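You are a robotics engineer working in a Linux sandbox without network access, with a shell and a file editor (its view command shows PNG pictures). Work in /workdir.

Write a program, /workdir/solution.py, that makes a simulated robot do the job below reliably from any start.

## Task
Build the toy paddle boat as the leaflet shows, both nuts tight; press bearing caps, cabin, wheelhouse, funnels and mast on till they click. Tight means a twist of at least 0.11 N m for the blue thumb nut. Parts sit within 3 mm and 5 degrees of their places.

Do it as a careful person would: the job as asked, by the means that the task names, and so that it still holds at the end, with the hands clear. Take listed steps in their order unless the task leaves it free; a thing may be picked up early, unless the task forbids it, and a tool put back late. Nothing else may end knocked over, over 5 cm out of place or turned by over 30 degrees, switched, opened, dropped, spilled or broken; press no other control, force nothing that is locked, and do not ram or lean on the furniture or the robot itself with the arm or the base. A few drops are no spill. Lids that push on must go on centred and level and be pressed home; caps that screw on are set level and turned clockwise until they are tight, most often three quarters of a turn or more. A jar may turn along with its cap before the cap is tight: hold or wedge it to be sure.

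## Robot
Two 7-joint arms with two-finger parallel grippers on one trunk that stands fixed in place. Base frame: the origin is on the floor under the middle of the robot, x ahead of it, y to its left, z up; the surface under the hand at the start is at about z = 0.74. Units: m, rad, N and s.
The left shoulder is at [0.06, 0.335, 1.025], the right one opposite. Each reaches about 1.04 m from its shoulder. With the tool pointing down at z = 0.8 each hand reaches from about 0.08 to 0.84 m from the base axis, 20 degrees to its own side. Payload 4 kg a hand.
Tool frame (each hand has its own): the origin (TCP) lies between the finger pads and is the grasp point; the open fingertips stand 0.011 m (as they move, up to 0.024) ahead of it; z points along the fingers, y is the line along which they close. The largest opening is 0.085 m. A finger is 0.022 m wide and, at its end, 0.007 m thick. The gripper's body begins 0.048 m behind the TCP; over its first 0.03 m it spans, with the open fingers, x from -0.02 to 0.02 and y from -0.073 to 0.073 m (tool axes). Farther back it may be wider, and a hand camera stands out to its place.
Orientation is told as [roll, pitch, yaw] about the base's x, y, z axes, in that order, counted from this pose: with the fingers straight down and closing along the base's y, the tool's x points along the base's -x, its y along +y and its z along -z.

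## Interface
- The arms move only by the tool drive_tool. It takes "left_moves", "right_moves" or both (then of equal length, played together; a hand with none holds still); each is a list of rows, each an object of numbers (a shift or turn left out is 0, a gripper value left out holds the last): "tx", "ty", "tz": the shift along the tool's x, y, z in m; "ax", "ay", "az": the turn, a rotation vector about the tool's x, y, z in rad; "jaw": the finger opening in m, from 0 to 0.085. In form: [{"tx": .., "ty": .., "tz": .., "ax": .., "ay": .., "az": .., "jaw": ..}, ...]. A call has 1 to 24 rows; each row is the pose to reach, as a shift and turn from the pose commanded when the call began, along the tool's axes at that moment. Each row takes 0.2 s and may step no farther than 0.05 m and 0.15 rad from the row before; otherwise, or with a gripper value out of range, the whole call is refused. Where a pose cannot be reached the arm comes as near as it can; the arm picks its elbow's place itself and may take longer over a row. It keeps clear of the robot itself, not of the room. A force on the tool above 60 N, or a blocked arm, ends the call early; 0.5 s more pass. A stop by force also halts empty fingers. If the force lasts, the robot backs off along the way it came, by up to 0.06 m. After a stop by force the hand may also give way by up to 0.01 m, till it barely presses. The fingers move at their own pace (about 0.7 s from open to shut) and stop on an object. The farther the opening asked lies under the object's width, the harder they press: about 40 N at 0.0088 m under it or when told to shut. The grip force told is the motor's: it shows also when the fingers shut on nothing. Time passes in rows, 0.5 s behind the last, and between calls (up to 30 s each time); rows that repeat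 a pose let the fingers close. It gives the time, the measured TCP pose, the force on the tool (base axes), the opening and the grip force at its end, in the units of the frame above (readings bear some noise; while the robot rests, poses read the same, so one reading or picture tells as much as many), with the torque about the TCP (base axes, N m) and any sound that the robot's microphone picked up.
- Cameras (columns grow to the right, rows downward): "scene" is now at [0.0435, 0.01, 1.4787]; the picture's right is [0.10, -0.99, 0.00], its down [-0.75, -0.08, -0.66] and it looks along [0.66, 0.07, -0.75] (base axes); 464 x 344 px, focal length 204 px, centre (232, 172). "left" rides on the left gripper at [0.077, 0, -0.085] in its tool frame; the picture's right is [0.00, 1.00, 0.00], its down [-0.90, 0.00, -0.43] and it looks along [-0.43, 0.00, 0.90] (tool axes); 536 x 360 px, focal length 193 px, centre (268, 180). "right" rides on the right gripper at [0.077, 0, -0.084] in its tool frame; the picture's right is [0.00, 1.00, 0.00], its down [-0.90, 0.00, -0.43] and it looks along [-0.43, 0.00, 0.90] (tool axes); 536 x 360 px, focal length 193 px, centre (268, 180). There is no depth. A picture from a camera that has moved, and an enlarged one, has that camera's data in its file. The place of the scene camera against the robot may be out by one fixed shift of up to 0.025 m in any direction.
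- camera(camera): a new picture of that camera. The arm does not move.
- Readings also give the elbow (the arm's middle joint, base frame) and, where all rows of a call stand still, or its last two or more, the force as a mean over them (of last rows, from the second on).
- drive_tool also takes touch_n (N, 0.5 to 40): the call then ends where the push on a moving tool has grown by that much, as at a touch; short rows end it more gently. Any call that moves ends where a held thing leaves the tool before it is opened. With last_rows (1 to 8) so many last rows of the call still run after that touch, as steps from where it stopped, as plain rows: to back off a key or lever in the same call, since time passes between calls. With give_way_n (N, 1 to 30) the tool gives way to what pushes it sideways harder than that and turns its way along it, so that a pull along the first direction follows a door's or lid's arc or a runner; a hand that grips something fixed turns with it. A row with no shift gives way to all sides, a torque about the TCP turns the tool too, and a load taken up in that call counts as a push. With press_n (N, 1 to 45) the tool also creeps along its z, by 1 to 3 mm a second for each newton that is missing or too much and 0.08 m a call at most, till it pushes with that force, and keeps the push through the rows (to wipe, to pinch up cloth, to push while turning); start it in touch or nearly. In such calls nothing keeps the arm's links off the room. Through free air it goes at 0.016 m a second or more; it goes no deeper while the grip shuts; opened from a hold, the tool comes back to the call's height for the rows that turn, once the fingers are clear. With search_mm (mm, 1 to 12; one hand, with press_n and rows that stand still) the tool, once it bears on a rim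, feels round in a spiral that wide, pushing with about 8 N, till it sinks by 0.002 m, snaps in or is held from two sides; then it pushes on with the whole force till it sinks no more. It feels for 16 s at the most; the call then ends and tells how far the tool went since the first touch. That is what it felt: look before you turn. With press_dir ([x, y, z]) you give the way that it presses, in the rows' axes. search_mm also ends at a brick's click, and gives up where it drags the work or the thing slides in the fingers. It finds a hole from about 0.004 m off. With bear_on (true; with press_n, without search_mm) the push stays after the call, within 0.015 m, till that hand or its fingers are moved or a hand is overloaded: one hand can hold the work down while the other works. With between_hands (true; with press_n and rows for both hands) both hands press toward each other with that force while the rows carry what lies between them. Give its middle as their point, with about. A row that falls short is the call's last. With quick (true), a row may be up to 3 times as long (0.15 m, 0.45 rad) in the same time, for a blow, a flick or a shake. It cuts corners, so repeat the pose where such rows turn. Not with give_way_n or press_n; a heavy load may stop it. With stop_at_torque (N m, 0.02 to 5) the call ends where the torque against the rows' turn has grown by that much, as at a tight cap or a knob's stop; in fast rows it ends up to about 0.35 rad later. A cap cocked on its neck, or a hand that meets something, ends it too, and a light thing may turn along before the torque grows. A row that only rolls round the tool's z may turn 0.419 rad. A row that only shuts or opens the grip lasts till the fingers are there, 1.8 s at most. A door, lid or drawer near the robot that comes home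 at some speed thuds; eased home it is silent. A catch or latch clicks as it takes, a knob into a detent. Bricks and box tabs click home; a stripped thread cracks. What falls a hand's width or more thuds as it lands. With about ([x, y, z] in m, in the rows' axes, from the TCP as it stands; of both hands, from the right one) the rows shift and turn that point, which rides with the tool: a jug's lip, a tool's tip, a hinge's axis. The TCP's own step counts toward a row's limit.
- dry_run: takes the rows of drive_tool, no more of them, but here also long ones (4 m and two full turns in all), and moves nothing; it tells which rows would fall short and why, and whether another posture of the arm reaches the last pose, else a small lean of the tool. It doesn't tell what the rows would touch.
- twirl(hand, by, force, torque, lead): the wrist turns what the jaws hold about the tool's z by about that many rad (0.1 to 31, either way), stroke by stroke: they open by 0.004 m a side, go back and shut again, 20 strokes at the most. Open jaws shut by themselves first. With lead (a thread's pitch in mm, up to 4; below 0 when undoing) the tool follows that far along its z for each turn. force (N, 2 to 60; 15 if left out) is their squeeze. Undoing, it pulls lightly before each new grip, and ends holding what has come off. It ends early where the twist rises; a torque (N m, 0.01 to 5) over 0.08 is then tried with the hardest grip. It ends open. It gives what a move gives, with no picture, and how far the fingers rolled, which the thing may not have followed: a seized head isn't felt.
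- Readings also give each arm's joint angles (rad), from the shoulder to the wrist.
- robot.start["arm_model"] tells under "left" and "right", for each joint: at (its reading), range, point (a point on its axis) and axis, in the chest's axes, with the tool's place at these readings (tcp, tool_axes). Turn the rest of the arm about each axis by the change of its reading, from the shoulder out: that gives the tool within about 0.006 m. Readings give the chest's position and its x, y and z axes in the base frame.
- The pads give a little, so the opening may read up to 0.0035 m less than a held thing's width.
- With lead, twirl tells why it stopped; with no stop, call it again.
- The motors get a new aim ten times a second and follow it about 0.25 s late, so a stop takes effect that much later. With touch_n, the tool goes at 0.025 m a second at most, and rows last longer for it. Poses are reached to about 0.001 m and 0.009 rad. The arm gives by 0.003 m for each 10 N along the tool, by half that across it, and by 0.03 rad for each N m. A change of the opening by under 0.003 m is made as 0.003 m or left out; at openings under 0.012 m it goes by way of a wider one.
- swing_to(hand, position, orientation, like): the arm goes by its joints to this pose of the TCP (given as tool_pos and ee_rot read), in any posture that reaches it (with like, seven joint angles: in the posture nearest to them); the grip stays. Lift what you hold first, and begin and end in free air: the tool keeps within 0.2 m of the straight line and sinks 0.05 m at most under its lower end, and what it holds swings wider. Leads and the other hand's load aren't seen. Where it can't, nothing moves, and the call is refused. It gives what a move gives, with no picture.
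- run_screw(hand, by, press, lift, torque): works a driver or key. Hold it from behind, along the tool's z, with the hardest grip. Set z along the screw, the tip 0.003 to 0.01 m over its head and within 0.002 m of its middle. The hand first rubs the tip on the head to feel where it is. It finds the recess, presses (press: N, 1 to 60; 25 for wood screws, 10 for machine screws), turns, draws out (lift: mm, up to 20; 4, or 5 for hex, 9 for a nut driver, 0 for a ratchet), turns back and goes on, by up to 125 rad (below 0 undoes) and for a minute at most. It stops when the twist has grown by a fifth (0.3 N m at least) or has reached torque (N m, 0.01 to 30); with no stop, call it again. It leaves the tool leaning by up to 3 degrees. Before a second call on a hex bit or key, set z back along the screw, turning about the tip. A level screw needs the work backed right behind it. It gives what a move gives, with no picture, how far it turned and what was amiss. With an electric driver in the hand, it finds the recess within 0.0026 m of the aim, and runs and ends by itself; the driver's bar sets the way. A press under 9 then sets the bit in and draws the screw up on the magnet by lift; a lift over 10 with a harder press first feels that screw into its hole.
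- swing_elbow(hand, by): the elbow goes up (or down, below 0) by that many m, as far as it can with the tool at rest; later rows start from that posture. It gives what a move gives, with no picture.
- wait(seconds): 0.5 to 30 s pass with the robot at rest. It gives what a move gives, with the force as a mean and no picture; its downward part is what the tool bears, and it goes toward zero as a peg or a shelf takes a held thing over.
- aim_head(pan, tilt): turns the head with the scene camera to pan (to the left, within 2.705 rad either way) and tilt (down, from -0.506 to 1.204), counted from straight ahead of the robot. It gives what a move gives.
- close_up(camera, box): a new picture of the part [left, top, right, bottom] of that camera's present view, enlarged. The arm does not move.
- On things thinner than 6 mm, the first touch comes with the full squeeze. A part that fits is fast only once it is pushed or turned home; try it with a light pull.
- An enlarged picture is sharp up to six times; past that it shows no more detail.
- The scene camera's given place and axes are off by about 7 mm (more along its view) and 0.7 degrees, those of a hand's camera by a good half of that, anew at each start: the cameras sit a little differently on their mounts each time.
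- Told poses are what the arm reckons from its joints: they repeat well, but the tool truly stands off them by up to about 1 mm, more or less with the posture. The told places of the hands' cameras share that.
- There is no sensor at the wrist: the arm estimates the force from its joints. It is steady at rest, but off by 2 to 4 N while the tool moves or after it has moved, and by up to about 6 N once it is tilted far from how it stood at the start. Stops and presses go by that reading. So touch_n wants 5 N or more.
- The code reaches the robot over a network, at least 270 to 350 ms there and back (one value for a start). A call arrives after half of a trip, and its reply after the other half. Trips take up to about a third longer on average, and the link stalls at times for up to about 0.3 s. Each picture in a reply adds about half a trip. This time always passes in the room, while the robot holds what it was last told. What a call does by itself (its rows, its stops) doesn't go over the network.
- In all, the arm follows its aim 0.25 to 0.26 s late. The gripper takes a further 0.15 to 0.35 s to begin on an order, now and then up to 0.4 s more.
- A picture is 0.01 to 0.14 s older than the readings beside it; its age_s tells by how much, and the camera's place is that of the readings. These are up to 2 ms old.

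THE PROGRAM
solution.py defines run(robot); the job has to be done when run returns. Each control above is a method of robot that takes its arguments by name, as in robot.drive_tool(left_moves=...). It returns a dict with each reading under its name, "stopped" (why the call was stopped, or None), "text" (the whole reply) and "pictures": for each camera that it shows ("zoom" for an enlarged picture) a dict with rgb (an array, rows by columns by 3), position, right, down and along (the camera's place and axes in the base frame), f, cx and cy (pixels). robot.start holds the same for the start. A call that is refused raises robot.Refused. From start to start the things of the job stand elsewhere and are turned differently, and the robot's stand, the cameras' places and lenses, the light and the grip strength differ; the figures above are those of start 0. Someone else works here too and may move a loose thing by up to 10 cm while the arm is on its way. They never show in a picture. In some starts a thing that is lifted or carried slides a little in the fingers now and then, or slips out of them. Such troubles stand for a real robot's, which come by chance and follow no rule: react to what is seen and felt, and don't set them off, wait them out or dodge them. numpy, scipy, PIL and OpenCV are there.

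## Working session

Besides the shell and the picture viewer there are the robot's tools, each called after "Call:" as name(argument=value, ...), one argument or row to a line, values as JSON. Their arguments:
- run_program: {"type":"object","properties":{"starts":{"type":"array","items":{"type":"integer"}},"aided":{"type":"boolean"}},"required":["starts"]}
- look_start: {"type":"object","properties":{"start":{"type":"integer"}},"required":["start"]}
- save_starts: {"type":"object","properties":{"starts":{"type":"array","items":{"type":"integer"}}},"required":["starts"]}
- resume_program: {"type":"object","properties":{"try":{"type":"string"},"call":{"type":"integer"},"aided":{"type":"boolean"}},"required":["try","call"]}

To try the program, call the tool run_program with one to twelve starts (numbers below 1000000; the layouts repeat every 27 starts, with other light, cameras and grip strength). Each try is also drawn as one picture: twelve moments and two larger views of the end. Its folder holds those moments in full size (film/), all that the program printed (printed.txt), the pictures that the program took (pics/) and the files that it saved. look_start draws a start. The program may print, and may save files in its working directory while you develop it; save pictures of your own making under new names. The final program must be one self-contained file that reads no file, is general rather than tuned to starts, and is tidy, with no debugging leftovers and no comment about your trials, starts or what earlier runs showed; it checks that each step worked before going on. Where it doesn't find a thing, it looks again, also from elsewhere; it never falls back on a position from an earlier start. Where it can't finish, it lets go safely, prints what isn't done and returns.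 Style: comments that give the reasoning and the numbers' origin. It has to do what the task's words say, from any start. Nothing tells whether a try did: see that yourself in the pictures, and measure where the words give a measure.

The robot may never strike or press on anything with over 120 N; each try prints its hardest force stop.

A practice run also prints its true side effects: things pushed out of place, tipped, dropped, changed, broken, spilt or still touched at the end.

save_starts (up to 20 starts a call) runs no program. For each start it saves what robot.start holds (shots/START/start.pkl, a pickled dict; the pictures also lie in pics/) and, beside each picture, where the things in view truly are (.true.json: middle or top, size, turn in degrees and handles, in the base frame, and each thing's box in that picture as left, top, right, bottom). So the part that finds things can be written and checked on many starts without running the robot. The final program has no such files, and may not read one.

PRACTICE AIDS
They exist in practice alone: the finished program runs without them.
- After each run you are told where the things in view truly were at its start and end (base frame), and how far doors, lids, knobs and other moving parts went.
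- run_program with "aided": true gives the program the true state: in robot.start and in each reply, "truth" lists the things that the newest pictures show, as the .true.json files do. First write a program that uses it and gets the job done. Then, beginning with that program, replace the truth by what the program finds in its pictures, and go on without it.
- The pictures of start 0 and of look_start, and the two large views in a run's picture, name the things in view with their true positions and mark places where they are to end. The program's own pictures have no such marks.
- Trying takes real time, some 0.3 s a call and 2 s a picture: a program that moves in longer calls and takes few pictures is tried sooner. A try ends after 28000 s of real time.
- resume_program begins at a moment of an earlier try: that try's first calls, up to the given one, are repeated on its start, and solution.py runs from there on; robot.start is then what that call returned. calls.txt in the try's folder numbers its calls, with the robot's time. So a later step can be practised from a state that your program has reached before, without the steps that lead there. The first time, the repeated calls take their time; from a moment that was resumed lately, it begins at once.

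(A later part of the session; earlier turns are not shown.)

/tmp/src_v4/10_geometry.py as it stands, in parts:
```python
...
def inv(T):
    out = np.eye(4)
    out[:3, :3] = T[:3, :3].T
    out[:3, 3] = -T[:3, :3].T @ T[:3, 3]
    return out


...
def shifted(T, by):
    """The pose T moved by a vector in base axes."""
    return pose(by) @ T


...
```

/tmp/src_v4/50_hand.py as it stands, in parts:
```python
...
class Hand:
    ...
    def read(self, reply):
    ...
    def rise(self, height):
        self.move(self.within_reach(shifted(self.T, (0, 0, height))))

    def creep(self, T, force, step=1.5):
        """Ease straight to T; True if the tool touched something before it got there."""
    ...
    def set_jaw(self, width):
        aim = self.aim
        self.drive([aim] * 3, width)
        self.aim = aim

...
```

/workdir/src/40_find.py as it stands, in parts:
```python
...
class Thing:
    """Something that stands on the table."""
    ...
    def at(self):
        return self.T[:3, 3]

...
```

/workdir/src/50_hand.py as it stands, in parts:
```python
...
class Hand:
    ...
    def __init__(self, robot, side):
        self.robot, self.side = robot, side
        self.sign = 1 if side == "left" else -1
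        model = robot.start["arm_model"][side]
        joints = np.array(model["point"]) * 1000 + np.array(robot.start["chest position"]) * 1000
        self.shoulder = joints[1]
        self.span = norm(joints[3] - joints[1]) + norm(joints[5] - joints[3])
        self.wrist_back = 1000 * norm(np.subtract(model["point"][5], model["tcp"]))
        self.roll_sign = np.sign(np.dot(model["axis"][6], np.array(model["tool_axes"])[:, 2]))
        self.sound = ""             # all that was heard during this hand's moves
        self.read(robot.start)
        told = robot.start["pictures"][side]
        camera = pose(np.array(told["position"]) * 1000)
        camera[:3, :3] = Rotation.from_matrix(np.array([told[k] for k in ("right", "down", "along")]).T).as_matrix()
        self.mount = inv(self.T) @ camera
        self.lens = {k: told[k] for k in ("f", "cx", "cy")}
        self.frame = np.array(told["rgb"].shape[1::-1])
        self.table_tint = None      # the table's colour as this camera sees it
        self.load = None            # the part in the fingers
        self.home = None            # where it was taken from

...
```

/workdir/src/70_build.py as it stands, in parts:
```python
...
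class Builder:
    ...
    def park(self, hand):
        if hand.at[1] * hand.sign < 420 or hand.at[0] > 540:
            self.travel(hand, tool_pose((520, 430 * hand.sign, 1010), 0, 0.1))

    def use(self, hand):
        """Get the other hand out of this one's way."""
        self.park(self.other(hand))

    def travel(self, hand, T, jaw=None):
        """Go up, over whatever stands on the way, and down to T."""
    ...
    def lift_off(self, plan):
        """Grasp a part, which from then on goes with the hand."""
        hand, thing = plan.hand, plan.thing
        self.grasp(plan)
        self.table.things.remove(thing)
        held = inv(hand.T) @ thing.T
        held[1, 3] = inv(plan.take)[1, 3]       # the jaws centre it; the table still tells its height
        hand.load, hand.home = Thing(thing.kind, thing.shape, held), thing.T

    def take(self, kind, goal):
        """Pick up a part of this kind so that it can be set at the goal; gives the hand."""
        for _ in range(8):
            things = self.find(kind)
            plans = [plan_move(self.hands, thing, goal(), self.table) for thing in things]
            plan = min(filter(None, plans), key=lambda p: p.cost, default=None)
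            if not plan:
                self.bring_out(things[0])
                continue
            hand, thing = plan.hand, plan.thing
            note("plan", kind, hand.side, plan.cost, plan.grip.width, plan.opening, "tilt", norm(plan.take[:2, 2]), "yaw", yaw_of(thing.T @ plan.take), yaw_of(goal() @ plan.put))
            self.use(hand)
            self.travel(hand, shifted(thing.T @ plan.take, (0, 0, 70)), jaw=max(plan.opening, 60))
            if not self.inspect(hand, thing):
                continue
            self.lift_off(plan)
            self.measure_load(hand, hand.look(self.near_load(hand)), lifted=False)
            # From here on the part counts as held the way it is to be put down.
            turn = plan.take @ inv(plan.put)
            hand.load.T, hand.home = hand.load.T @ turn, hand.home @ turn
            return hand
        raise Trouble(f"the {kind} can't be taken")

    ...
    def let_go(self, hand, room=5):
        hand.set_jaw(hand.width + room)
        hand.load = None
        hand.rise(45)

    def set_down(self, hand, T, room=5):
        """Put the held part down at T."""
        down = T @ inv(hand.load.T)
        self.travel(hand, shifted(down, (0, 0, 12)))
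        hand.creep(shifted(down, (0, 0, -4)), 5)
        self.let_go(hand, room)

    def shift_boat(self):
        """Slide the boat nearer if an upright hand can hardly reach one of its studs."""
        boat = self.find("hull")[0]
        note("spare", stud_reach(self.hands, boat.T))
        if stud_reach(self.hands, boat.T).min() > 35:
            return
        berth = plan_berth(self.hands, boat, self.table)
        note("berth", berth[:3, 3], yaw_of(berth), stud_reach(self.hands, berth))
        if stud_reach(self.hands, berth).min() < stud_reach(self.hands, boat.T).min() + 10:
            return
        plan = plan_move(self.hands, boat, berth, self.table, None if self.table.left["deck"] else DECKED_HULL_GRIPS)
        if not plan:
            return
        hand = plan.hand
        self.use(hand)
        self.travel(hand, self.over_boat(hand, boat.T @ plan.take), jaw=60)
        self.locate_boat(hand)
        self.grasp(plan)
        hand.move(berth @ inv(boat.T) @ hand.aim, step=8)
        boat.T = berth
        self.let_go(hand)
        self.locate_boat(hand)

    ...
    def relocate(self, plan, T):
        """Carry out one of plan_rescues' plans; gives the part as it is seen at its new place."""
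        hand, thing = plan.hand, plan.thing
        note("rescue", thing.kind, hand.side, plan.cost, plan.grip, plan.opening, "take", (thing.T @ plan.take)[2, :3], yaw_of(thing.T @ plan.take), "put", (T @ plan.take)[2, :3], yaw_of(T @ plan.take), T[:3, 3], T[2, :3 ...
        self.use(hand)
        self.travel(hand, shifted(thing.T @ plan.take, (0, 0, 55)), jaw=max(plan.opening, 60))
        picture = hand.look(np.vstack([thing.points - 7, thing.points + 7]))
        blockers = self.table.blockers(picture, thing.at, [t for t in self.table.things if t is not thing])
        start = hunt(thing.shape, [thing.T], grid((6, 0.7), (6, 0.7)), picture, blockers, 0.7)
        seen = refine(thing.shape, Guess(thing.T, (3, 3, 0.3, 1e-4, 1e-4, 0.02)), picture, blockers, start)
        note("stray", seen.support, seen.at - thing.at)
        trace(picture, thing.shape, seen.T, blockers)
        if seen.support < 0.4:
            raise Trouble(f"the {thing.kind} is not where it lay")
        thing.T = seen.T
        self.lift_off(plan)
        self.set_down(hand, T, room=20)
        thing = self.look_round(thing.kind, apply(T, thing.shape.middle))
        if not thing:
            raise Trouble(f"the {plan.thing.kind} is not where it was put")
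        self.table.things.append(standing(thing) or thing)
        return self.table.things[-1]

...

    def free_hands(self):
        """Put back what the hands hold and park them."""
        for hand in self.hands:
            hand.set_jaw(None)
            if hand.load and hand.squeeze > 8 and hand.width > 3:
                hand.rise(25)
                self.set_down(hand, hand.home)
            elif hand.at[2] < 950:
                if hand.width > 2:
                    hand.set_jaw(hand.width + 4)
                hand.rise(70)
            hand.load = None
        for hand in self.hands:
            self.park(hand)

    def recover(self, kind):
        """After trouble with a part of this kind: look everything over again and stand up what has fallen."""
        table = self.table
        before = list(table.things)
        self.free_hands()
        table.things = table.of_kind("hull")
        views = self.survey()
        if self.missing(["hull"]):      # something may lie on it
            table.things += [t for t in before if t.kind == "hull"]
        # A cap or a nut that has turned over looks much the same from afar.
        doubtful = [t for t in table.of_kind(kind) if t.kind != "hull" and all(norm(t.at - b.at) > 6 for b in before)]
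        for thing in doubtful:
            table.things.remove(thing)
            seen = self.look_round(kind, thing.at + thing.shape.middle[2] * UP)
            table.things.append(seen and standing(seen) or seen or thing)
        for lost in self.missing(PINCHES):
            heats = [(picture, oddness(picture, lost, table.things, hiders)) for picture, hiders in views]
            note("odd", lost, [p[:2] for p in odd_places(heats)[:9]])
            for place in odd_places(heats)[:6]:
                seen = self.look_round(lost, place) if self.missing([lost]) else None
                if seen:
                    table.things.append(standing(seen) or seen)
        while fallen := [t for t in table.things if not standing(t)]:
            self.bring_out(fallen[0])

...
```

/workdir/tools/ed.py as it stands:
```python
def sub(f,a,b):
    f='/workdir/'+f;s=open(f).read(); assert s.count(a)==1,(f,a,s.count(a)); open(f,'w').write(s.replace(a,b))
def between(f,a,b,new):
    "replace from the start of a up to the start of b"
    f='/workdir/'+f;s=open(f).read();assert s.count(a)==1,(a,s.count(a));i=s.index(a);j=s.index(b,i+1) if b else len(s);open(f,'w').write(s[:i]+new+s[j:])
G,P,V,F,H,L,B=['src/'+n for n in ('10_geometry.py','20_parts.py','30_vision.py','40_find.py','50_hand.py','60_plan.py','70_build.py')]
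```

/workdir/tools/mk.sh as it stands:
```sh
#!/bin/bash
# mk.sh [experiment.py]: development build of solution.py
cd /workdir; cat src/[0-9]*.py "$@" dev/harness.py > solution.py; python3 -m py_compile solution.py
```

```bash
cd /workdir; python3 - <<'E'
exec(open('tools/ed.py').read())
sub(H,"self.home = None            # where it was taken from","self.home = None            # the tool's pose when it took that part")
sub(B,"hand.load, hand.home = Thing(thing.kind, thing.shape, held), thing.T","hand.load, hand.home = Thing(thing.kind, thing.shape, held), hand.T")
sub(B,'''            turn = plan.take @ inv(plan.put)
            hand.load.T, hand.home = hand.load.T @ turn, hand.home @ turn
''','''            hand.load.T = hand.load.T @ plan.take @ inv(plan.put)
''')
between(B,'    def set_down','    def shift_boat','''    def set_down(self, hand, T, room=5):
        """Put the held part down on the table, which it meets with the tool at about T."""
        self.travel(hand, shifted(T, (0, 0, 12)))
        hand.creep(shifted(T, (0, 0, -4)), 5)
        self.let_go(hand, room)

''')
sub(B,"self.set_down(hand, T, room=20)","self.set_down(hand, T @ inv(hand.load.T), room=20)")
between(B,'    def free_hands','    def recover','''    def free_hands(self):
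        """Take the hands off the boat, put back what they hold and park them."""
        for hand in self.hands:
            hand.set_jaw(None)      # for fresh readings
            if hand.squeeze < 8 or hand.width < 3:
                hand.load = None
            if not hand.load and hand.at[2] < 950:
                if hand.width > 2:
                    hand.set_jaw(hand.width + 4)
                hand.rise(70)
        for hand in self.hands:
            if hand.load:
                hand.rise(25)
                self.use(hand)
                self.set_down(hand, hand.home)
        for hand in self.hands:
            self.park(hand)

''')
E
tools/mk.sh dev/inject.py
```

```text
(no output)
```

Call:
run_program(
  starts=[81,84,85,87,88,89,91,93,95,96,99,100],
  aided=true,
)

```text
start 81: the program ran to its end; ended at 5967 s after 1949 calls; force stops 0; side effects: none; picture: runs/025_start81/film.png
truly, at the start (base frame, m): red boat hull middle [0.728, 0.087, 0.767], turned -74.0 degrees; steel ballast weight middle [0.59, 0.256, 0.75], turned -108.0 degrees; steel ballast weight middle [0.573, 0.33, 0.75], turned -107.0 degrees; orange float block middle [0.675, 0.458, 0.754], turned -58.0 degrees; yellow paddle wheel middle [0.668, 0.304, 0.766], turned -80.0 degrees; cream deck middle [0.87, -0.263, 0.747], turned -92.0 degrees; green sailor middle [0.626, -0.219, 0.758], turned -110.0 degrees; purple sailor middle [0.586, -0.188, 0.758], turned -70.0 degrees; orange life ring middle [0.582, -0.018, 0.745], turned -80.0 degrees; black bearing cap middle [0.649, 0.394, 0.746], turned -65.0 degrees; black bearing cap middle [0.704, 0.387, 0.746], turned -87.0 degrees; blue thumb nut middle [0.723, -0.087, 0.749], turned -63.0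 degrees; blue thumb nut middle [0.689, -0.226, 0.749], turned -72.0 degrees; white cabin middle [0.798, 0.317, 0.761], turned -76.0 degrees; blue wheelhouse middle [0.789, 0.444, 0.757], turned -106.0 degrees; red funnel middle [0.767, -0.162, 0.759], turned -72.0 degrees
truly, at the end (base frame, m): red boat hull middle [0.633, 0.049, 0.767], turned -73.0 degrees; yellow paddle wheel middle [0.599, 0.158, 0.771], turned 107.0 degrees; cream deck middle [0.64, 0.023, 0.785], turned -73.0 degrees; green sailor middle [0.615, -0.001, 0.8], turned 74.0 degrees; purple sailor middle [0.674, 0.017, 0.8], turned -98.0 degrees; orange life ring middle [0.583, -0.017, 0.745], turned -76.0 degrees; black bearing cap middle [0.632, 0.169, 0.784], turned -73.0 degrees; black bearing cap middle [0.607, 0.132, 0.746], turned -159.0 degrees; blue thumb nut middle [0.614, 0.109, 0.791], turned 45.0 degrees; blue thumb nut middle [0.652, -0.012, 0.791], turned -14.0 degrees; white cabin middle [0.63, 0.055, 0.804], turned -73.0 degrees; blue wheelhouse middle [0.636, 0.038, 0.834], turned -73.0 degrees; red funnel middle [0.637, 0.079, 0.835], turned -12.0 degrees; red funnel middle [0.611, 0.071, 0.835], turned -41.0 degrees; yellow mast middle [0.634, 0.041, 0.867], turned -8.0 degrees
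Trouble with the float: let go on purpose.
Trouble with the float: no hand can get the float out and upright.
Trouble with the float: no hand can get the float out and upright.
Trouble with the float: no hand can get the float out and upright.
Trouble with the float: no hand can get the float out and upright.
Trouble with the float: no hand can get the float out and upright.
GIVEN UP float
Trouble with the wheel: let go on purpose.
Trouble with the cap: let go on purpose.
Trouble with the cap: the cap is not to be seen.
Trouble with the cap: the cap is not where it lay.
Trouble with the cap: the cap is not to be seen.
Trouble with the cap: the cap is not where it lay.
Trouble with the cap: the cap is not to be seen.
Trouble with the cap: the cap is not to be seen.
GIVEN UP cap
Trouble with the deck: the deck doesn't go into its place.
Trouble with the nut: the fingers did not close on the nut.
Trouble with the nut: the nut jams before it is down.
Trouble with the nut: the nut jams before it is down.
Trouble with the green sailor: let go on purpose.
Trouble with the ring: the ring is not in the fingers as it should be.
Trouble with the ring: the ring is not in the fingers as it should be.
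Trouble with the ring: the ring is not in the fingers as it should be.
Trouble with the ring: the ring is not in the fingers as it should be.
Trouble with the ring: the ring is not in the fingers as it should be.
Trouble with the ring: the ring is not in the fingers as it should be.
GIVEN UP ring

start 84: the program ran to its end; ended at 2222 s after 799 calls; force stops 0; side effects: none; picture: runs/025_start84/film.png
truly, at the start (base frame, m): red boat hull middle [0.699, 0.085, 0.767], turned -79.0 degrees; steel ballast weight middle [0.558, 0.145, 0.75], turned -74.0 degrees; steel ballast weight middle [0.596, 0.228, 0.75], turned -88.0 degrees; orange float block middle [0.576, 0.415, 0.754], turned -109.0 degrees; yellow paddle wheel middle [0.717, 0.287, 0.766], turned -86.0 degrees; cream deck middle [0.821, -0.189, 0.747], turned -96.0 degrees; green sailor middle [0.719, -0.24, 0.758], turned -126.0 degrees; purple sailor middle [0.636, -0.183, 0.758], turned -89.0 degrees; orange life ring middle [0.591, -0.101, 0.745], turned -124.0 degrees; black bearing cap middle [0.688, 0.422, 0.746], turned -90.0 degrees; black bearing cap middle [0.726, 0.357, 0.746], turned -68.0 degrees; blue thumb nut middle [0.714, -0.148, 0.749], turned -92.0 degrees; blue thumb nut middle [0.673, -0.145, 0.749], turned -93.0 degrees; white cabin middle [0.812, 0.315, 0.761], turned -108.0 degrees; blue wheelhouse middle [0.751, 0.448, 0.757], turned -97.0 degrees; red funnel middle [0.655, -0.223, 0.759], turned -88.0 degrees
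truly, at the end (base frame, m): red boat hull middle [0.658, 0.07, 0.767], turned -105.0 degrees; yellow paddle wheel middle [0.688, 0.18, 0.771], turned 75.0 degrees; cream deck middle [0.651, 0.043, 0.785], turned -106.0 degrees; green sailor middle [0.617, 0.037, 0.8], turned -66.0 degrees; purple sailor middle [0.677, 0.02, 0.8], turned -15.0 degrees; orange life ring middle [0.632, -0.026, 0.787], turned -110.0 degrees; black bearing cap middle [0.722, 0.171, 0.784], turned -105.0 degrees; black bearing cap middle [0.654, 0.189, 0.784], turned -105.0 degrees; blue thumb nut middle [0.641, 0.008, 0.791], turned -73.0 degrees; blue thumb nut middle [0.674, 0.13, 0.791], turned -46.0 degrees; white cabin middle [0.66, 0.076, 0.804], turned -106.0 degrees; blue wheelhouse middle [0.655, 0.058, 0.834], turned -105.0 degrees; red funnel middle [0.652, 0.099, 0.835], turned -73.0 degrees; red funnel middle [0.679, 0.092, 0.835], turned 23.0 degrees; yellow mast middle [0.656, 0.062, 0.867], turned -43.0 degrees
Trouble with the weight: let go on purpose.
Trouble with the float: let go on purpose.
Trouble with the float: the left hand can't reach [418. 254. 911.].
Trouble with the deck: let go on purpose.
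Trouble with the funnel: let go on purpose.

start 85: the program ran to its end; ended at 2381 s after 839 calls; force stops 0; side effects: none; picture: runs/025_start85/film.png
truly, at the start (base frame, m): red boat hull middle [0.746, 0.077, 0.767], turned -112.0 degrees; steel ballast weight middle [0.581, 0.218, 0.75], turned -96.0 degrees; steel ballast weight middle [0.566, 0.279, 0.75], turned -107.0 degrees; orange float block middle [0.699, 0.464, 0.754], turned -72.0 degrees; yellow paddle wheel middle [0.661, 0.291, 0.766], turned -57.0 degrees; cream deck middle [0.803, -0.276, 0.747], turned -87.0 degrees; green sailor middle [0.608, -0.18, 0.758], turned -121.0 degrees; purple sailor middle [0.568, -0.209, 0.758], turned -106.0 degrees; orange life ring middle [0.642, -0.11, 0.745], turned -96.0 degrees; blue thumb nut middle [0.709, -0.146, 0.749], turned -128.0 degrees; blue thumb nut middle [0.694, -0.217, 0.749], turned -65.0 degrees; white cabin middle [0.845, 0.285, 0.761], turned -98.0 degrees; blue wheelhouse middle [0.764, 0.327, 0.757], turned -81.0 degrees; red funnel middle [0.656, -0.283, 0.759], turned -89.0 degrees; red funnel middle [0.697, -0.267, 0.759], turned -87.0 degrees; yellow mast middle [0.602, -0.298, 0.763], turned -116.0 degrees
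truly, at the end (base frame, m): red boat hull middle [0.664, 0.087, 0.767], turned -120.0 degrees; yellow paddle wheel middle [0.722, 0.186, 0.771], turned 59.0 degrees; cream deck middle [0.651, 0.064, 0.785], turned -121.0 degrees; green sailor middle [0.616, 0.066, 0.8], turned -76.0 degrees; purple sailor middle [0.669, 0.034, 0.8], turned -43.0 degrees; orange life ring middle [0.614, 0.001, 0.787], turned -67.0 degrees; black bearing cap middle [0.752, 0.168, 0.784], turned -121.0 degrees; black bearing cap middle [0.692, 0.203, 0.784], turned -121.0 degrees; blue thumb nut middle [0.632, 0.032, 0.791], turned -88.0 degrees; blue thumb nut middle [0.696, 0.141, 0.791], turned -3.0 degrees; white cabin middle [0.668, 0.092, 0.804], turned -121.0 degrees; blue wheelhouse middle [0.659, 0.077, 0.834], turned -121.0 degrees; red funnel middle [0.691, 0.103, 0.835], turned -45.0 degrees; red funnel middle [0.667, 0.118, 0.835], turned -87.0 degrees; yellow mast middle [0.661, 0.08, 0.867], turned -72.0 degrees
Trouble with the cap: let go on purpose.
Trouble with the cap: the fingers met something on their way down to the cap.
Trouble with the deck: let go on purpose.
Trouble with the purple sailor: let go on purpose.
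Trouble with the cabin: let go on purpose.

start 87: the program ran to its end; ended at 2406 s after 914 calls; force stops 0; side effects: boat house on the floor; picture: runs/025_start87/film.png
truly, at the start (base frame, m): red boat hull middle [0.691, 0.062, 0.767], turned -93.0 degrees; steel ballast weight middle [0.598, 0.279, 0.75], turned -86.0 degrees; steel ballast weight middle [0.559, 0.213, 0.75], turned -123.0 degrees; orange float block middle [0.641, 0.453, 0.754], turned -45.0 degrees; yellow paddle wheel middle [0.724, 0.255, 0.766], turned -78.0 degrees; cream deck middle [0.823, -0.193, 0.747], turned -98.0 degrees; green sailor middle [0.555, -0.193, 0.758], turned -88.0 degrees; purple sailor middle [0.605, -0.182, 0.758], turned -76.0 degrees; orange life ring middle [0.66, -0.139, 0.745], turned -91.0 degrees; black bearing cap middle [0.578, 0.38, 0.746], turned -120.0 degrees; black bearing cap middle [0.644, 0.378, 0.746], turned -98.0 degrees; blue thumb nut middle [0.715, -0.189, 0.749], turned -106.0 degrees; white cabin middle [0.85, 0.257, 0.761], turned -49.0 degrees; blue wheelhouse middle [0.911, 0.348, 0.757], turned -125.0 degrees; red funnel middle [0.659, -0.271, 0.759], turned -83.0 degrees; red funnel middle [0.687, -0.324, 0.759], turned -83.0 degrees
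truly, at the end (base frame, m): red boat hull middle [0.653, 0.051, 0.767], turned -95.0 degrees; yellow paddle wheel middle [0.663, 0.165, 0.771], turned -95.0 degrees; cream deck middle [0.651, 0.024, 0.785], turned -95.0 degrees; green sailor middle [0.619, 0.011, 0.8], turned -18.0 degrees; purple sailor middle [0.681, 0.006, 0.8], turned -21.0 degrees; orange life ring middle [0.644, -0.048, 0.787], turned -81.0 degrees; black bearing cap middle [0.628, 0.168, 0.784], turned -95.0 degrees; black bearing cap middle [0.698, 0.162, 0.784], turned -95.0 degrees; blue thumb nut middle [0.658, 0.113, 0.791], turned -94.0 degrees; blue thumb nut middle [0.647, -0.012, 0.791], turned -62.0 degrees; white cabin middle [0.654, 0.058, 0.804], turned -95.0 degrees; blue wheelhouse middle [0.11, 0.398, 0.015], turned 162.0 degrees; red funnel middle [0.659, -0.271, 0.759], turned -83.0 degrees; red funnel middle [0.687, -0.324, 0.759], turned -83.0 degrees; yellow mast middle [0.733, -0.384, 0.763], turned -88.0 degrees
Trouble with the weight: the fingers did not close on the weight.
Trouble with the nut: let go on purpose.
Trouble with the wheelhouse: let go on purpose.
Trouble with the wheelhouse: the wheelhouse is not to be seen.
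Trouble with the wheelhouse: the wheelhouse is not to be seen.
Trouble with the wheelhouse: the wheelhouse is not to be seen.
Trouble with the wheelhouse: the wheelhouse is not to be seen.
Trouble with the wheelhouse: the wheelhouse is not to be seen.
GIVEN UP wheelhouse

start 88: the program ran to its end; ended at 4769 s after 1415 calls; force stops 0; side effects: none; picture: runs/025_start88/film.png
truly, at the start (base frame, m): red boat hull middle [0.744, 0.059, 0.767], turned -82.0 degrees; steel ballast weight middle [0.561, 0.22, 0.75], turned -60.0 degrees; steel ballast weight middle [0.567, 0.315, 0.75], turned -57.0 degrees; orange float block middle [0.615, 0.44, 0.754], turned -109.0 degrees; yellow paddle wheel middle [0.683, 0.258, 0.766], turned -76.0 degrees; cream deck middle [0.819, -0.26, 0.747], turned -87.0 degrees; green sailor middle [0.697, -0.197, 0.758], turned -87.0 degrees; purple sailor middle [0.61, -0.179, 0.758], turned -100.0 degrees; orange life ring middle [0.637, -0.078, 0.745], turned -103.0 degrees; black bearing cap middle [0.722, 0.434, 0.746], turned -84.0 degrees; black bearing cap middle [0.644, 0.336, 0.746], turned -88.0 degrees; blue thumb nut middle [0.605, -0.007, 0.749], turned -57.0 degrees; blue thumb nut middle [0.585, -0.082, 0.749], turned -87.0 degrees; white cabin middle [0.794, 0.3, 0.761], turned -72.0 degrees; blue wheelhouse middle [0.848, 0.399, 0.757], turned -74.0 degrees; red funnel middle [0.694, -0.248, 0.759], turned -97.0 degrees
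truly, at the end (base frame, m): red boat hull middle [0.698, -0.009, 0.767], turned -76.0 degrees; yellow paddle wheel middle [0.671, 0.101, 0.771], turned -76.0 degrees; cream deck middle [0.705, -0.035, 0.785], turned -76.0 degrees; green sailor middle [0.679, -0.058, 0.8], turned -42.0 degrees; purple sailor middle [0.739, -0.043, 0.8], turned -116.0 degrees; orange life ring middle [0.723, -0.106, 0.787], turned -60.0 degrees; black bearing cap middle [0.636, 0.092, 0.784], turned -76.0 degrees; black bearing cap middle [0.599, 0.2, 0.755], turned -135.0 degrees; blue thumb nut middle [0.713, -0.072, 0.791], turned -128.0 degrees; blue thumb nut middle [0.683, 0.051, 0.791], turned -106.0 degrees; white cabin middle [0.697, -0.003, 0.804], turned -76.0 degrees; blue wheelhouse middle [0.701, -0.02, 0.834], turned -76.0 degrees; red funnel middle [0.705, 0.021, 0.835], turned -39.0 degrees; red funnel middle [0.713, -0.052, 0.798], turned -23.0 degrees; yellow mast middle [0.7, -0.016, 0.867], turned -60.0 degrees
Trouble with the wheel: let go on purpose.
Trouble with the cap: let go on purpose.
Trouble with the cap: the fingers met something on their way down to the cap.
Trouble with the cap: the fingers met something on their way down to the cap.
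Trouble with the cap: the fingers met something on their way down to the cap.
Trouble with the cap: the fingers met something on their way down to the cap.
Trouble with the cap: the fingers met something on their way down to the cap.
GIVEN UP cap
Trouble with the cap: the fingers did not close on the cap.
Trouble with the funnel: let go on purpose.
Trouble with the funnel: the funnel is not to be seen.
Trouble with the funnel: no hand can get the hull out and upright.
Trouble with the funnel: no hand can get the hull out and upright.
Trouble with the funnel: no hand can get the hull out and upright.
Trouble with the funnel: the funnel is not to be seen.
Trouble with the funnel: the funnel is not to be seen.
GIVEN UP funnel

start 89: the simulator could not run this start; take another

start 91: the simulator could not run this start; take another

start 93: the simulator could not run this start; take another

start 95: the program ran to its end; ended at 5681 s after 2070 calls; force stops 0; side effects: none; picture: runs/025_start95/film.png
truly, at the start (base frame, m): red boat hull middle [0.669, 0.053, 0.767], turned -90.0 degrees; steel ballast weight middle [0.628, 0.245, 0.75], turned -89.0 degrees; steel ballast weight middle [0.569, 0.334, 0.75], turned -101.0 degrees; orange float block middle [0.637, 0.316, 0.754], turned -89.0 degrees; yellow paddle wheel middle [0.725, 0.248, 0.766], turned -86.0 degrees; cream deck middle [0.799, -0.215, 0.747], turned -78.0 degrees; green sailor middle [0.574, -0.066, 0.758], turned -50.0 degrees; purple sailor middle [0.62, -0.282, 0.758], turned -55.0 degrees; orange life ring middle [0.578, -0.121, 0.745], turned -116.0 degrees; black bearing cap middle [0.646, 0.417, 0.746], turned -116.0 degrees; black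 bearing cap middle [0.713, 0.415, 0.746], turned -55.0 degrees; blue thumb nut middle [0.691, -0.227, 0.749], turned -98.0 degrees; white cabin middle [0.815, 0.26, 0.761], turned -77.0 degrees; blue wheelhouse middle [0.87, 0.363, 0.757], turned -79.0 degrees; red funnel middle [0.653, -0.176, 0.759], turned -54.0 degrees; red funnel middle [0.656, -0.354, 0.759], turned -101.0 degrees
truly, at the end (base frame, m): red boat hull middle [0.669, 0.052, 0.767], turned -92.0 degrees; yellow paddle wheel middle [0.673, 0.166, 0.771], turned -92.0 degrees; cream deck middle [0.669, 0.024, 0.785], turned -92.0 degrees; green sailor middle [0.637, 0.01, 0.8], turned -112.0 degrees; purple sailor middle [0.677, -0.109, 0.749], turned 29.0 degrees; orange life ring middle [0.582, -0.115, 0.745], turned -117.0 degrees; black bearing cap middle [0.639, 0.167, 0.784], turned -92.0 degrees; black bearing cap middle [0.577, 0.258, 0.746], turned -96.0 degrees; blue thumb nut middle [0.672, 0.114, 0.791], turned -149.0 degrees; blue thumb nut middle [0.667, -0.012, 0.791], turned -51.0 degrees; white cabin middle [0.67, 0.058, 0.804], turned -92.0 degrees; blue wheelhouse middle [0.669, 0.04, 0.834], turned -92.0 degrees; red funnel middle [0.656, 0.079, 0.835], turned 31.0 degrees; red funnel middle [0.684, 0.078, 0.835], turned -28.0 degrees; yellow mast middle [0.669, 0.044, 0.867], turned -63.0 degrees
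Trouble with the cap: let go on purpose.
Trouble with the cap: the left hand can't reach [558. 265. 881.].
Trouble with the cap: the cap doesn't go into its place.
Trouble with the cap: the cap doesn't go into its place.
Trouble with the cap: the cap doesn't go into its place.
Trouble with the cap: the left hand can't reach [558. 266. 881.].
GIVEN UP cap
Trouble with the purple sailor: let go on purpose.
Trouble with the purple sailor: the right hand can't reach [ 562. -245.  884.].
Trouble with the purple sailor: the right hand can't reach [ 561. -245.  884.].
Trouble with the purple sailor: the right hand can't reach [ 561. -245.  883.].
Trouble with the purple sailor: the right hand can't reach [ 562. -245.  883.].
Trouble with the purple sailor: the right hand can't reach [ 561. -245.  883.].
GIVEN UP purple sailor
Trouble with the ring: the right hand can't reach [663. -52. 857.].
Trouble with the ring: the right hand can't reach [663. -52. 857.].
Trouble with the ring: the right hand can't reach [663. -52. 857.].
Trouble with the ring: the right hand can't reach [663. -52. 857.].
Trouble with the ring: the right hand can't reach [663. -53. 856.].
Trouble with the ring: the right hand can't reach [663. -53. 857.].
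GIVEN UP ring
Trouble with the cabin: let go on purpose.
Trouble with the funnel: the right hand can't reach [668.  27. 917.].
Trouble with the funnel: the right hand can't reach [663. -22. 942.].
Trouble with the funnel: the right hand can't reach [668.  27. 917.].
Trouble with the funnel: the right hand can't reach [668.  27. 917.].
Trouble with the funnel: let go on purpose.
Trouble with the funnel: the funnel is not to be seen.
Trouble with the funnel: the left hand can't reach [ 582. -139.  895.].

start 96: the program ran to its end; ended at 1321 s after 504 calls; force stops 0; side effects: none; picture: runs/025_start96/film.png
truly, at the start (base frame, m): red boat hull middle [0.701, 0.085, 0.767], turned -95.0 degrees; steel ballast weight middle [0.568, 0.27, 0.75], turned -106.0 degrees; steel ballast weight middle [0.591, 0.323, 0.75], turned -124.0 degrees; orange float block middle [0.615, 0.392, 0.754], turned -46.0 degrees; yellow paddle wheel middle [0.673, 0.28, 0.766], turned -83.0 degrees; cream deck middle [0.792, -0.184, 0.747], turned -92.0 degrees; green sailor middle [0.666, -0.146, 0.758], turned -79.0 degrees; purple sailor middle [0.64, -0.243, 0.758], turned -55.0 degrees; orange life ring middle [0.597, -0.054, 0.745], turned -106.0 degrees; black bearing cap middle [0.684, 0.36, 0.746], turned -102.0 degrees; black bearing cap middle [0.757, 0.271, 0.746], turned -57.0 degrees; blue thumb nut middle [0.654, -0.092, 0.749], turned -64.0 degrees; blue thumb nut middle [0.568, -0.182, 0.749], turned -65.0 degrees; white cabin middle [0.82, 0.314, 0.761], turned -80.0 degrees; blue wheelhouse middle [0.748, 0.462, 0.757], turned -114.0 degrees; red funnel middle [0.652, -0.294, 0.759], turned -121.0 degrees
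truly, at the end (base frame, m): red boat hull middle [0.663, 0.102, 0.767], turned -121.0 degrees; steel ballast weight middle [0.628, 0.086, 0.754], turned -148.0 degrees; steel ballast weight middle [0.665, 0.063, 0.754], turned -140.0 degrees; orange float block middle [0.673, 0.118, 0.758], turned -121.0 degrees; yellow paddle wheel middle [0.723, 0.199, 0.771], turned 59.0 degrees; cream deck middle [0.792, -0.184, 0.747], turned -92.0 degrees; green sailor middle [0.666, -0.146, 0.758], turned -79.0 degrees; purple sailor middle [0.64, -0.243, 0.758], turned -55.0 degrees; orange life ring middle [0.597, -0.054, 0.745], turned -106.0 degrees; black bearing cap middle [0.689, 0.295, 0.746], turned -129.0 degrees; black bearing cap middle [0.757, 0.271, 0.746], turned -57.0 degrees; blue thumb nut middle [0.654, -0.092, 0.749], turned -64.0 degrees; blue thumb nut middle [0.568, -0.182, 0.749], turned -65.0 degrees; white cabin middle [0.82, 0.314, 0.761], turned -80.0 degrees; blue wheelhouse middle [0.748, 0.462, 0.757], turned -114.0 degrees; red funnel middle [0.652, -0.294, 0.759], turned -121.0 degrees
Trouble with the float: let go on purpose.
Trouble with the float: the left hand can't reach [570. 380. 877.].
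Trouble with the float: the left hand can't reach [576. 382. 901.].
Trouble with the float: the left hand can't reach [421. 259. 919.].
Trouble with the float: the fingers did not close on the float.
Trouble with the cap: let go on purpose.
Trouble with the cap: the left hand can't reach [693. 291. 838.].
Trouble with the cap: the left hand can't reach [688. 284. 913.].
Trouble with the cap: the left hand can't reach [685. 289. 960.].
Trouble with the cap: the left hand can't reach [ 682.  294. 1005.].
Trouble with the cap: the left hand can't reach [693. 291. 838.].
GIVEN UP cap
ise
    self.move(self.within_reach(shifted(self.T, (0, 0, height))))
    ~~~~~~~~~^^^^^^^^^^^^^^^^^^^^^^^^^^^^^^^^^^^^^^^^^^^^^^^^^^^^
  File "solution.py", line 1987, in _dropping_move
    return _move(self,T,jaw,**k)
  File "solution.py", line 1066, in move
    raise Trouble(f"the {self.side} hand can't reach {np.round(T[:3, 3])}")
<run_path>.Trouble: the left hand can't reach [689. 283. 914.]

start 99: the simulator could not run this start; take another

start 100: the simulator could not run this start; take another
```

```bash
cd /workdir; ls runs | grep 025; du -sh runs/025*; df -h /workdir /tmp | cat; for s in 89 91 93 99 100; do ls runs/025_start$s 2>/dev/null | head -5; done
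```

```text
025_start100
025_start81
025_start84
025_start85
025_start87
025_start88
025_start89
025_start91
025_start93
025_start95
025_start96
025_start99
14M	runs/025_start100
718M	runs/025_start81
213M	runs/025_start84
234M	runs/025_start85
342M	runs/025_start87
523M	runs/025_start88
15M	runs/025_start89
13M	runs/025_start91
13M	runs/025_start93
598M	runs/025_start95
156M	runs/025_start96
16M	runs/025_start99
Filesystem      Size  Used Avail Use% Mounted on
/dev/vda        252G  8.3G   73G  11% /
/dev/vda        252G  8.3G   73G  11% /
ck_37.pkl
ck_58.pkl
log.txt
pics
printed.txt
ck_37.pkl
ck_66.pkl
ck_77.pkl
log.txt
pics
ck_43.pkl
ck_61.pkl
log.txt
pics
printed.txt
ck_37.pkl
ck_66.pkl
ck_86.pkl
ck_98.pkl
log.txt
ck_43.pkl
ck_72.pkl
ck_83.pkl
log.txt
pics
```

```bash
cd /workdir; for s in 84 85 87 96; do echo "#### $s"; grep -E "^\* (TROUBLE|DEV|sight|rescue|odd|stray|recovered|GIVEN)|^== checkpoint rec" runs/025_start$s/log.txt | cut -c1-250 | head -60; done
```

```text
#### 84
* DEV DROP weight [592.6  71.3 840.9]
* TROUBLE let go on purpose
== checkpoint recover weight call 79
* sight weight [560.64   2.12 749.99] [563.05   5.7  749.77] 0.441 [-1.  0.  0.] [557.34   6.46 752.02] 740.0
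* rescue weight right 16.384 Pinch(axis=1, width=24.0, point=(0, 0, 10)) 36.0 take [ 0.9  -0.   -0.44] 1.024 put [-0.43  0.   -0.9 ] 0.785 [ 597.5  -239.99  740.  ] [0. 0. 1.]
* stray 0.835 [ 0.25 -0.5   0.04]
* sight weight [ 597.51 -240.    750.  ] [ 599.35 -230.19  749.92] 0.367 [ 0.    0.01 -1.  ] [ 598.48 -239.65  750.08] 740.0
* recovered weight
* DEV DROP float [645.4 224.6 843.4]
* TROUBLE let go on purpose
== checkpoint recover float call 161
* odd float [array([633.54, 257.86])]
* sight float [633.54 257.86 760.  ] [633.54 261.7  769.29] 0.58 [-1. -0.  0.] [633.29 261.35 760.81] 740.0
* rescue float left 14.798 Pinch(axis=1, width=35.7, point=(0, 0, 14)) 47.7 take [-0.3  -0.   -0.96] 0.944 put [ 0.96  0.   -0.29] -0.262 [585.08 220.   767.6 ] [-0.  0. -1.]
* stray 0.927 [ 0.18 -0.38 -0.22]
* TROUBLE the left hand can't reach [418. 254. 911.]
== checkpoint recover float call 231
* sight float [583.05 220.51 753.89] [584.05 220.15 757.52] 0.616 [ 0. -0. -1.] [584.07 220.07 753.79] 740.0
* recovered float
* DEV DROP deck [616.1  53.3 836.8]
* TROUBLE let go on purpose
== checkpoint recover deck call 374
* sight deck [728.68 -46.89 746.62] [733.65 -37.53 757.3 ] 0.58 [-0.  0.  1.] [728.22 -47.12 747.34] 740.0
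* recovered deck
* DEV DROP funnel [673.9  85.2 917.3]
* TROUBLE let go on purpose
== checkpoint recover funnel call 652
* sight funnel [617.22 238.43 758.94] [609.07 262.24 749.72] 0.594 [-1.   -0.03  0.03] [609.53 261.12 750.04] 740.0
* rescue funnel left 12.189 Pinch(axis=1, width=18.8, point=(0, 0, 15)) 30.8 take [-0.3   0.   -0.96] -1.445 put [ 0.94  0.   -0.33] -0.785 [ 580.81 -140.    740.  ] [-0. -0.  1.]
* stray 0.872 [ 0.51 -0.49  0.15]
* sight funnel [ 580.81 -140.    758.95] [ 581.64 -140.    765.06] 0.608 [-0. -0.  1.] [ 581.63 -140.03  758.97] 740.0
* recovered funnel
#### 85
* DEV DROP cap [710.7 188.4 839.5]
* TROUBLE let go on purpose
== checkpoint recover cap call 144
* sight cap [779.76 295.79 745.99] [783.22 298.98 745.41] 0.322 [ 0.01  1.   -0.06] [780.61 295.99 746.01] 740.0
* rescue cap left 65.437 Pinch(axis=0, width=29.8, point=(0, 0, 6)) 41.8 take [ 0.56 -0.01 -0.83] 1.158 put [ 0.61  0.   -0.79] -0.262 [572.47 181.55 745.62] [0. 1. 0.]
* stray 0.553 [ 0.45 -0.66  0.08]
* TROUBLE the fingers met something on their way down to the cap
== checkpoint recover cap call 184
* sight cap [779.58 296.11 745.99] [780.41 299.08 742.89] 0.366 [ 0.04  1.   -0.04] [780.34 295.82 746.37] 740.0
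* rescue cap left 63.905 Pinch(axis=0, width=29.8, point=(0, 0, 6)) 41.8 take [ 0.3  -0.04 -0.95] 1.16 put [ 0.33  0.   -0.94] -0.524 [573.07 -77.   745.62] [ 0.  1. -0.]
* stray 0.446 [ 0.48 -1.28  0.02]
* sight cap [578.27 -80.   745.62] [579.94 -80.83 744.46] 0.435 [ 0.    1.   -0.04] [580.36 -80.66 745.88] 740.0
* rescue cap right 20.189 Pinch(axis=0, width=29.8, point=(0, 0, 6)) 41.8 take [-0.43 -0.   -0.9 ] -0.55 put [ 0.92  0.   -0.4 ] 0.524 [578.27 -80.   739.63] [-0. -0.  1.]
* stray 0.847 [-0.06  0.4   0.08]
* sight cap [578.27 -80.   745.63] [577.91 -80.58 743.38] 0.503 [-0.  0.  1.] [578.2  -80.22 745.7 ] 740.0
* recovered cap
* DEV DROP deck [653.1  97.4 833.6]
* TROUBLE let go on purpose
== checkpoint recover deck call 334
* sight deck [549.5  130.72 746.84] [560.93 148.3  755.39] 0.557 [ 0.   -0.01  1.  ] [549.39 130.08 748.15] 740.0
* recovered deck
* DEV DROP purple sailor [662.9  28.7 841.9]
* TROUBLE let go on purpose
== checkpoint recover purple sailor call 505
* odd purple sailor [array([644.09, -42.19]), array([645.69,  38.01]), array([692.33,  44.52])]
* sight purple sailor [644.09 -42.19 760.  ] [645.81  11.81 791.14] 0.535 [0.01 0.01 1.  ] [645.98  14.3  798.88] 781.114
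* rescue purple sailor left 11.9 Pinch(axis=1, width=17.4, point=(0, 0, 13)) 29.4 take [ 0.    0.01 -1.  ] -0.918 put [ 0.01  0.   -1.  ] -0.262 [579.86 200.   740.  ] [-0.  0.  1.]
* stray 0.76 [-0.23  0.12  0.31]
* sight purple sailor [579.86 200.   757.69] [580.79 199.44 767.  ] 0.513 [-0.01  0.01  1.  ] [579.86 199.92 757.76] 740.0
* recovered purple sailor
* DEV DROP cabin [660.7  94.1 870.7]
* TROUBLE let go on purpose
== checkpoint recover cabin call 648
* odd cabin [array([655.76, 136.19]), array([650.82,  94.85]), array([652.44,  47.29]), array([692.37, 164.58])]
* sight cabin [655.76 136.19 760.  ] [654.1   97.51 811.99] 0.532 [0.01 0.29 0.96] [653.73  98.32 809.67] 781.348
* rescue cabin left 11.903 Pinch(axis=0, width=67.9, point=(0, 0, 20)) 79.9 take [ 0.    0.01 -1.  ] -0.497 put [-0.29  0.   -0.96] -0.262 [593.75 260.   740.  ] [0. 0. 1.]
* stray 0.693 [-0.89  0.66 -0.5 ]
* sight cabin [593.75 260.   761.5 ] [595.8  261.37 769.93] 0.557 [-0.   -0.01  1.  ] [594.23 259.66 761.71] 740.0
* recovered cabin
#### 87
* TROUBLE the fingers did not close on the weight
== checkpoint recover weight call 73
* sight weight [664.54 235.66 750.01] [677.29 233.41 752.14] 0.412 [ 0. -0. -1.] [664.91 235.91 750.01] 740.0
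* recovered weight
* DEV DROP nut [639.1  63.9 842.9]
* TROUBLE let go on purpose
== checkpoint recover nut call 306
* odd nut [array([635.88,  44.81]), array([636.89, 119.83])]
* sight nut [635.88  44.81 760.  ] [636.77  77.65 803.03] 0.603 [-0.   -0.01  1.  ] [636.63  77.7  801.46] 792.437
* rescue nut left 9.81 Pinch(axis=1, width=21.6, point=(0, 0, 9)) 33.6 take [-0.    0.01 -1.  ] -0.37 put [ 0.  0. -1.] -0.262 [576.96 260.   740.1 ] [-0.  0.  1.]
* stray 0.807 [ 0.08  0.42 -0.02]
* sight nut [576.96 260.   749.  ] [577.81 259.93 748.21] 0.556 [0.01 0.01 1.  ] [577.52 259.98 749.03] 740.0
* recovered nut
* DEV DROP wheelhouse [596.6  44.4 885.9]
* TROUBLE let go on purpose
== checkpoint recover wheelhouse call 524
* odd wheelhouse [array([600.83, -12.28])]
* sight wheelhouse [600.83 -12.28 760.  ] [614.5  -31.28 819.67] 0.029 [-0.47 -0.81  0.35] [628.35 -44.27 805.02] 780.584
* recovered wheelhouse
* TROUBLE the wheelhouse is not to be seen
== checkpoint recover wheelhouse call 603
* odd wheelhouse [array([605.73, -14.74])]
* sight wheelhouse [605.73 -14.74 760.  ] [616.38 -32.14 822.45] 0.047 [-0.58 -0.79  0.19] [630.81 -36.68 814.34] 791.583
* recovered wheelhouse
* TROUBLE the wheelhouse is not to be seen
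== checkpoint recover wheelhouse call 680
* odd wheelhouse [array([599.49, -11.95])]
* sight wheelhouse [599.49 -11.95 760.  ] [613.29 -31.95 815.6 ] 0.024 [-0.96  0.09  0.28] [623.35 -35.61 807.63] 789.939
* recovered wheelhouse
* TROUBLE the wheelhouse is not to be seen
== checkpoint recover wheelhouse call 757
* odd wheelhouse [array([600.38, -11.85])]
* sight wheelhouse [600.38 -11.85 760.  ] [611.84 -34.21 812.73] 0.015 [ 0.12 -0.96  0.25] [615.21 -23.99 804.9 ] 783.586
* recovered wheelhouse
* TROUBLE the wheelhouse is not to be seen
== checkpoint recover wheelhouse call 834
* odd wheelhouse [array([602.15, -11.81])]
* sight wheelhouse [602.15 -11.81 760.  ] [615.51 -34.17 821.18] 0.043 [0.47 0.85 0.23] [629.04 -40.18 808.53] 784.539
* recovered wheelhouse
* TROUBLE the wheelhouse is not to be seen
* GIVEN UP wheelhouse
#### 96
* DEV DROP float [638.3 176.1 843.5]
* TROUBLE let go on purpose
== checkpoint recover float call 103
* sight float [566.07 102.31 754.01] [568.61  96.86 761.62] 0.636 [0. 1. 0.] [569.07  97.12 757.83] 740.0
* rescue float left 52.216 Pinch(axis=2, width=27.6, point=(0, 0, 14)) 39.6 take [ 0.  0. -1.] -0.187 put [-0.  0. -1.] -0.262 [588.69 393.47 757.75] [-0.  1.  0.]
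* stray 0.905 [ 1.04 -0.3   0.33]
* sight float [585.08 380.   757.75] [584.91 380.   762.36] 0.583 [-0.    1.    0.01] [585.77 380.04 757.88] 740.0
* rescue float left 16.117 Pinch(axis=0, width=41.8, point=(0, 0, 14)) 53.8 take [-0.3  -0.   -0.96] 1.31 put [ 0.96  0.   -0.29] -0.0 [585.08 380.   767.6 ] [ 0.  0. -1.]
* stray 0.738 [-0.4  -0.53 -0.14]
* TROUBLE the left hand can't reach [570. 380. 877.]
== checkpoint recover float call 174
* TROUBLE the left hand can't reach [576. 382. 901.]
== checkpoint recover float call 184
* sight float [584.29 380.95 753.98] [584.61 378.3  761.59] 0.597 [ 0.01  1.   -0.  ] [585.27 377.97 757.93] 740.0
* rescue float left 14.83 Pinch(axis=0, width=41.8, point=(0, 0, 14)) 53.8 take [-0.3  -0.01 -0.96] 1.308 put [ 0.96  0.   -0.29] -0.262 [585.08 220.   739.7 ] [-0. -0.  1.]
* stray 0.679 [-0.24 -0.26 -0.07]
* TROUBLE the left hand can't reach [421. 259. 919.]
== checkpoint recover float call 251
* sight float [584.44 220.79 753.92] [584.52 220.16 758.13] 0.63 [-0. -0. -1.] [585.04 220.22 753.74] 740.0
* recovered float
* TROUBLE the fingers did not close on the float
== checkpoint recover float call 293
* sight float [566.06 276.81 753.91] [566.49 276.3  757.6 ] 0.651 [ 0.  0. -1.] [566.76 276.12 753.77] 740.0
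* recovered float
* DEV DROP cap [715.3 203.3 839.9]
* TROUBLE let go on purpose
== checkpoint recover cap call 380
* sight cap [687.89 294.36 746.  ] [687.99 294.41 743.34] 0.505 [ 0.01  0.97 -0.26] [687.82 295.47 747.  ] 740.0
* rescue cap left 52.009 Pinch(axis=0, width=29.8, point=(0, 0, 6)) 41.8 take [ 0.   -0.01 -1.  ] -0.674 put [ 0.26  0.   -0.97] -0.262 [572.47 221.55 745.62] [ 0.  1. -0.]
* TROUBLE the left hand can't reach [693. 291. 838.]
== checkpoint recover cap call 423
* TROUBLE the left hand can't reach [688. 284. 913.]
== checkpoint recover cap call 433
* TROUBLE the left hand can't reach [685. 289. 960.]
== checkpoint recover cap call 443
* TROUBLE the left hand can't reach [ 682.  294. 1005.]
== checkpoint recover cap call 453
* sight cap [688.38 294.92 746.  ] [688.33 295.01 742.91] 0.402 [-0.    1.   -0.01] [688.34 295.15 745.69] 740.0
* rescue cap left 50.931 Pinch(axis=0, width=29.8, point=(0, 0, 6)) 41.8 take [ 0.  0. -1.] -0.673 put [ 0.01  0.   -1.  ] -0.262 [572.47 221.55 745.62] [-0.  1.  0.]
* TROUBLE the left hand can't reach [693. 291. 838.]
* GIVEN UP cap
```

```bash
cd /workdir; for s in 89 91 93 99 100; do echo "### $s"; tail -3 runs/025_start$s/log.txt | cut -c1-220; cat runs/025_start$s/printed.txt | tail -3; ls -la --time-style=full-iso runs/025_start$s | awk '{print $7,$9}' | tr '\n' ' '; echo; done; ls -la --time-style=full-iso runs/025_start*/log.txt | awk '{print $7,$9}'; free -g
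```

```text
### 89
*    pose 0.738 222.318 178.496 [684.99  28.57 753.27]
*    pose 0.728 223.856 1.499 [684.99  28.57 753.27]
*    pose 0.739 221.557 178.403 [685.    28.6  753.27]
Trouble with the weight: let go on purpose.
  20:42:18.237262526 . 20:38:50.262944020 .. 20:45:24.984535258 .link 20:41:20.983813015 ck_37.pkl 20:42:18.237653516 ck_58.pkl 21:01:17.979000865 log.txt 20:45:24.984141168 pics 20:42:18.237262526 printed.txt 20:38:34.530182268 solution.py 
### 91
*    pose 0.421 208.578 179.045 [579.62   7.77 749.21]
*    pose 0.38 133.362 12.423 [578.33   8.68 749.6 ]
*    pose 0.422 206.326 1.012 [579.61   7.79 749.18]
Trouble with the weight: let go on purpose.
  20:42:46.349888344 . 20:38:50.262944020 .. 20:44:35.606958586 .link 20:41:29.610950741 ck_37.pkl 20:42:26.205884096 ck_66.pkl 20:42:46.350241504 ck_77.pkl 20:45:56.622962003 log.txt 20:44:35.603123058 pics 20:42:46.349888344 printed.txt 20:38:36.505958702 solution.py 
### 93
  #84 picture 43 zoom 3.2
  #85 picture 44 zoom 2.8
  #86 picture 45 zoom 3.1
Trouble with the weight: the left hand was stopped: stopped in row 3 (left hand): the held thing left the tool; the commanded pose is now the measured one.
  20:43:28.894435554 . 20:38:50.262944020 .. 20:45:53.872106170 .link 20:42:38.141560293 ck_43.pkl 20:43:28.894771454 ck_61.pkl 20:45:53.886961888 log.txt 20:45:53.871808940 pics 20:43:28.894435554 printed.txt 20:38:50.269817316 solution.py 
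### 99
  #126 l drive n=5 d=[89.3, 30.1, -91.6, -0.6] jaw=0.085 -> [ 600.7  399.2 1110.3] F [-0.5, -0.7, -0.8] Tz 0.22 w 85.3 0.1  
  #127 picture 54 zoom 1.0
  #128 picture 55 zoom 3.2
Trouble with the float: let go on purpose.
  20:43:11.438561489 . 20:38:50.262944020 .. 20:45:49.250961692 .link 20:41:18.285360815 ck_37.pkl 20:42:22.226544859 ck_66.pkl 20:42:55.150712699 ck_86.pkl 20:43:11.438910629 ck_98.pkl 20:45:49.298961694 log.txt 20:45:49.248347253 pics 20:43:11.438561489 printed.txt 20:38:33.643853134 solution.py 
### 100
  #105 picture 48 zoom 1.0
  #106 picture 49 zoom 3.2
  #107 picture 50 zoom 2.8
Trouble with the weight: let go on purpose.
  20:43:31.364063230 . 20:38:50.262944020 .. 20:45:54.018961894 .link 20:42:17.055321881 ck_43.pkl 20:43:10.929505824 ck_72.pkl 20:43:31.364467121 ck_83.pkl 20:45:54.034961894 log.txt 20:45:54.012344380 pics 20:43:31.364063230 printed.txt 20:38:21.157505044 solution.py 
20:45:54.034961894 runs/025_start100/log.txt
23:14:28.583337895 runs/025_start81/log.txt
21:59:16.523147584 runs/025_start84/log.txt
22:06:17.579165343 runs/025_start85/log.txt
22:00:16.267150104 runs/025_start87/log.txt
22:49:57.579275850 runs/025_start88/log.txt
21:01:17.979000865 runs/025_start89/log.txt
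20:45:56.622962003 runs/025_start91/log.txt
20:45:53.886961888 runs/025_start93/log.txt
23:10:34.607328026 runs/025_start95/log.txt
21:25:28.707062054 runs/025_start96/log.txt
20:45:49.298961694 runs/025_start99/log.txt
               total        used        free      shared  buff/cache   available
Mem:               3           0           3           0           0           3
Swap:              0           0           0
```

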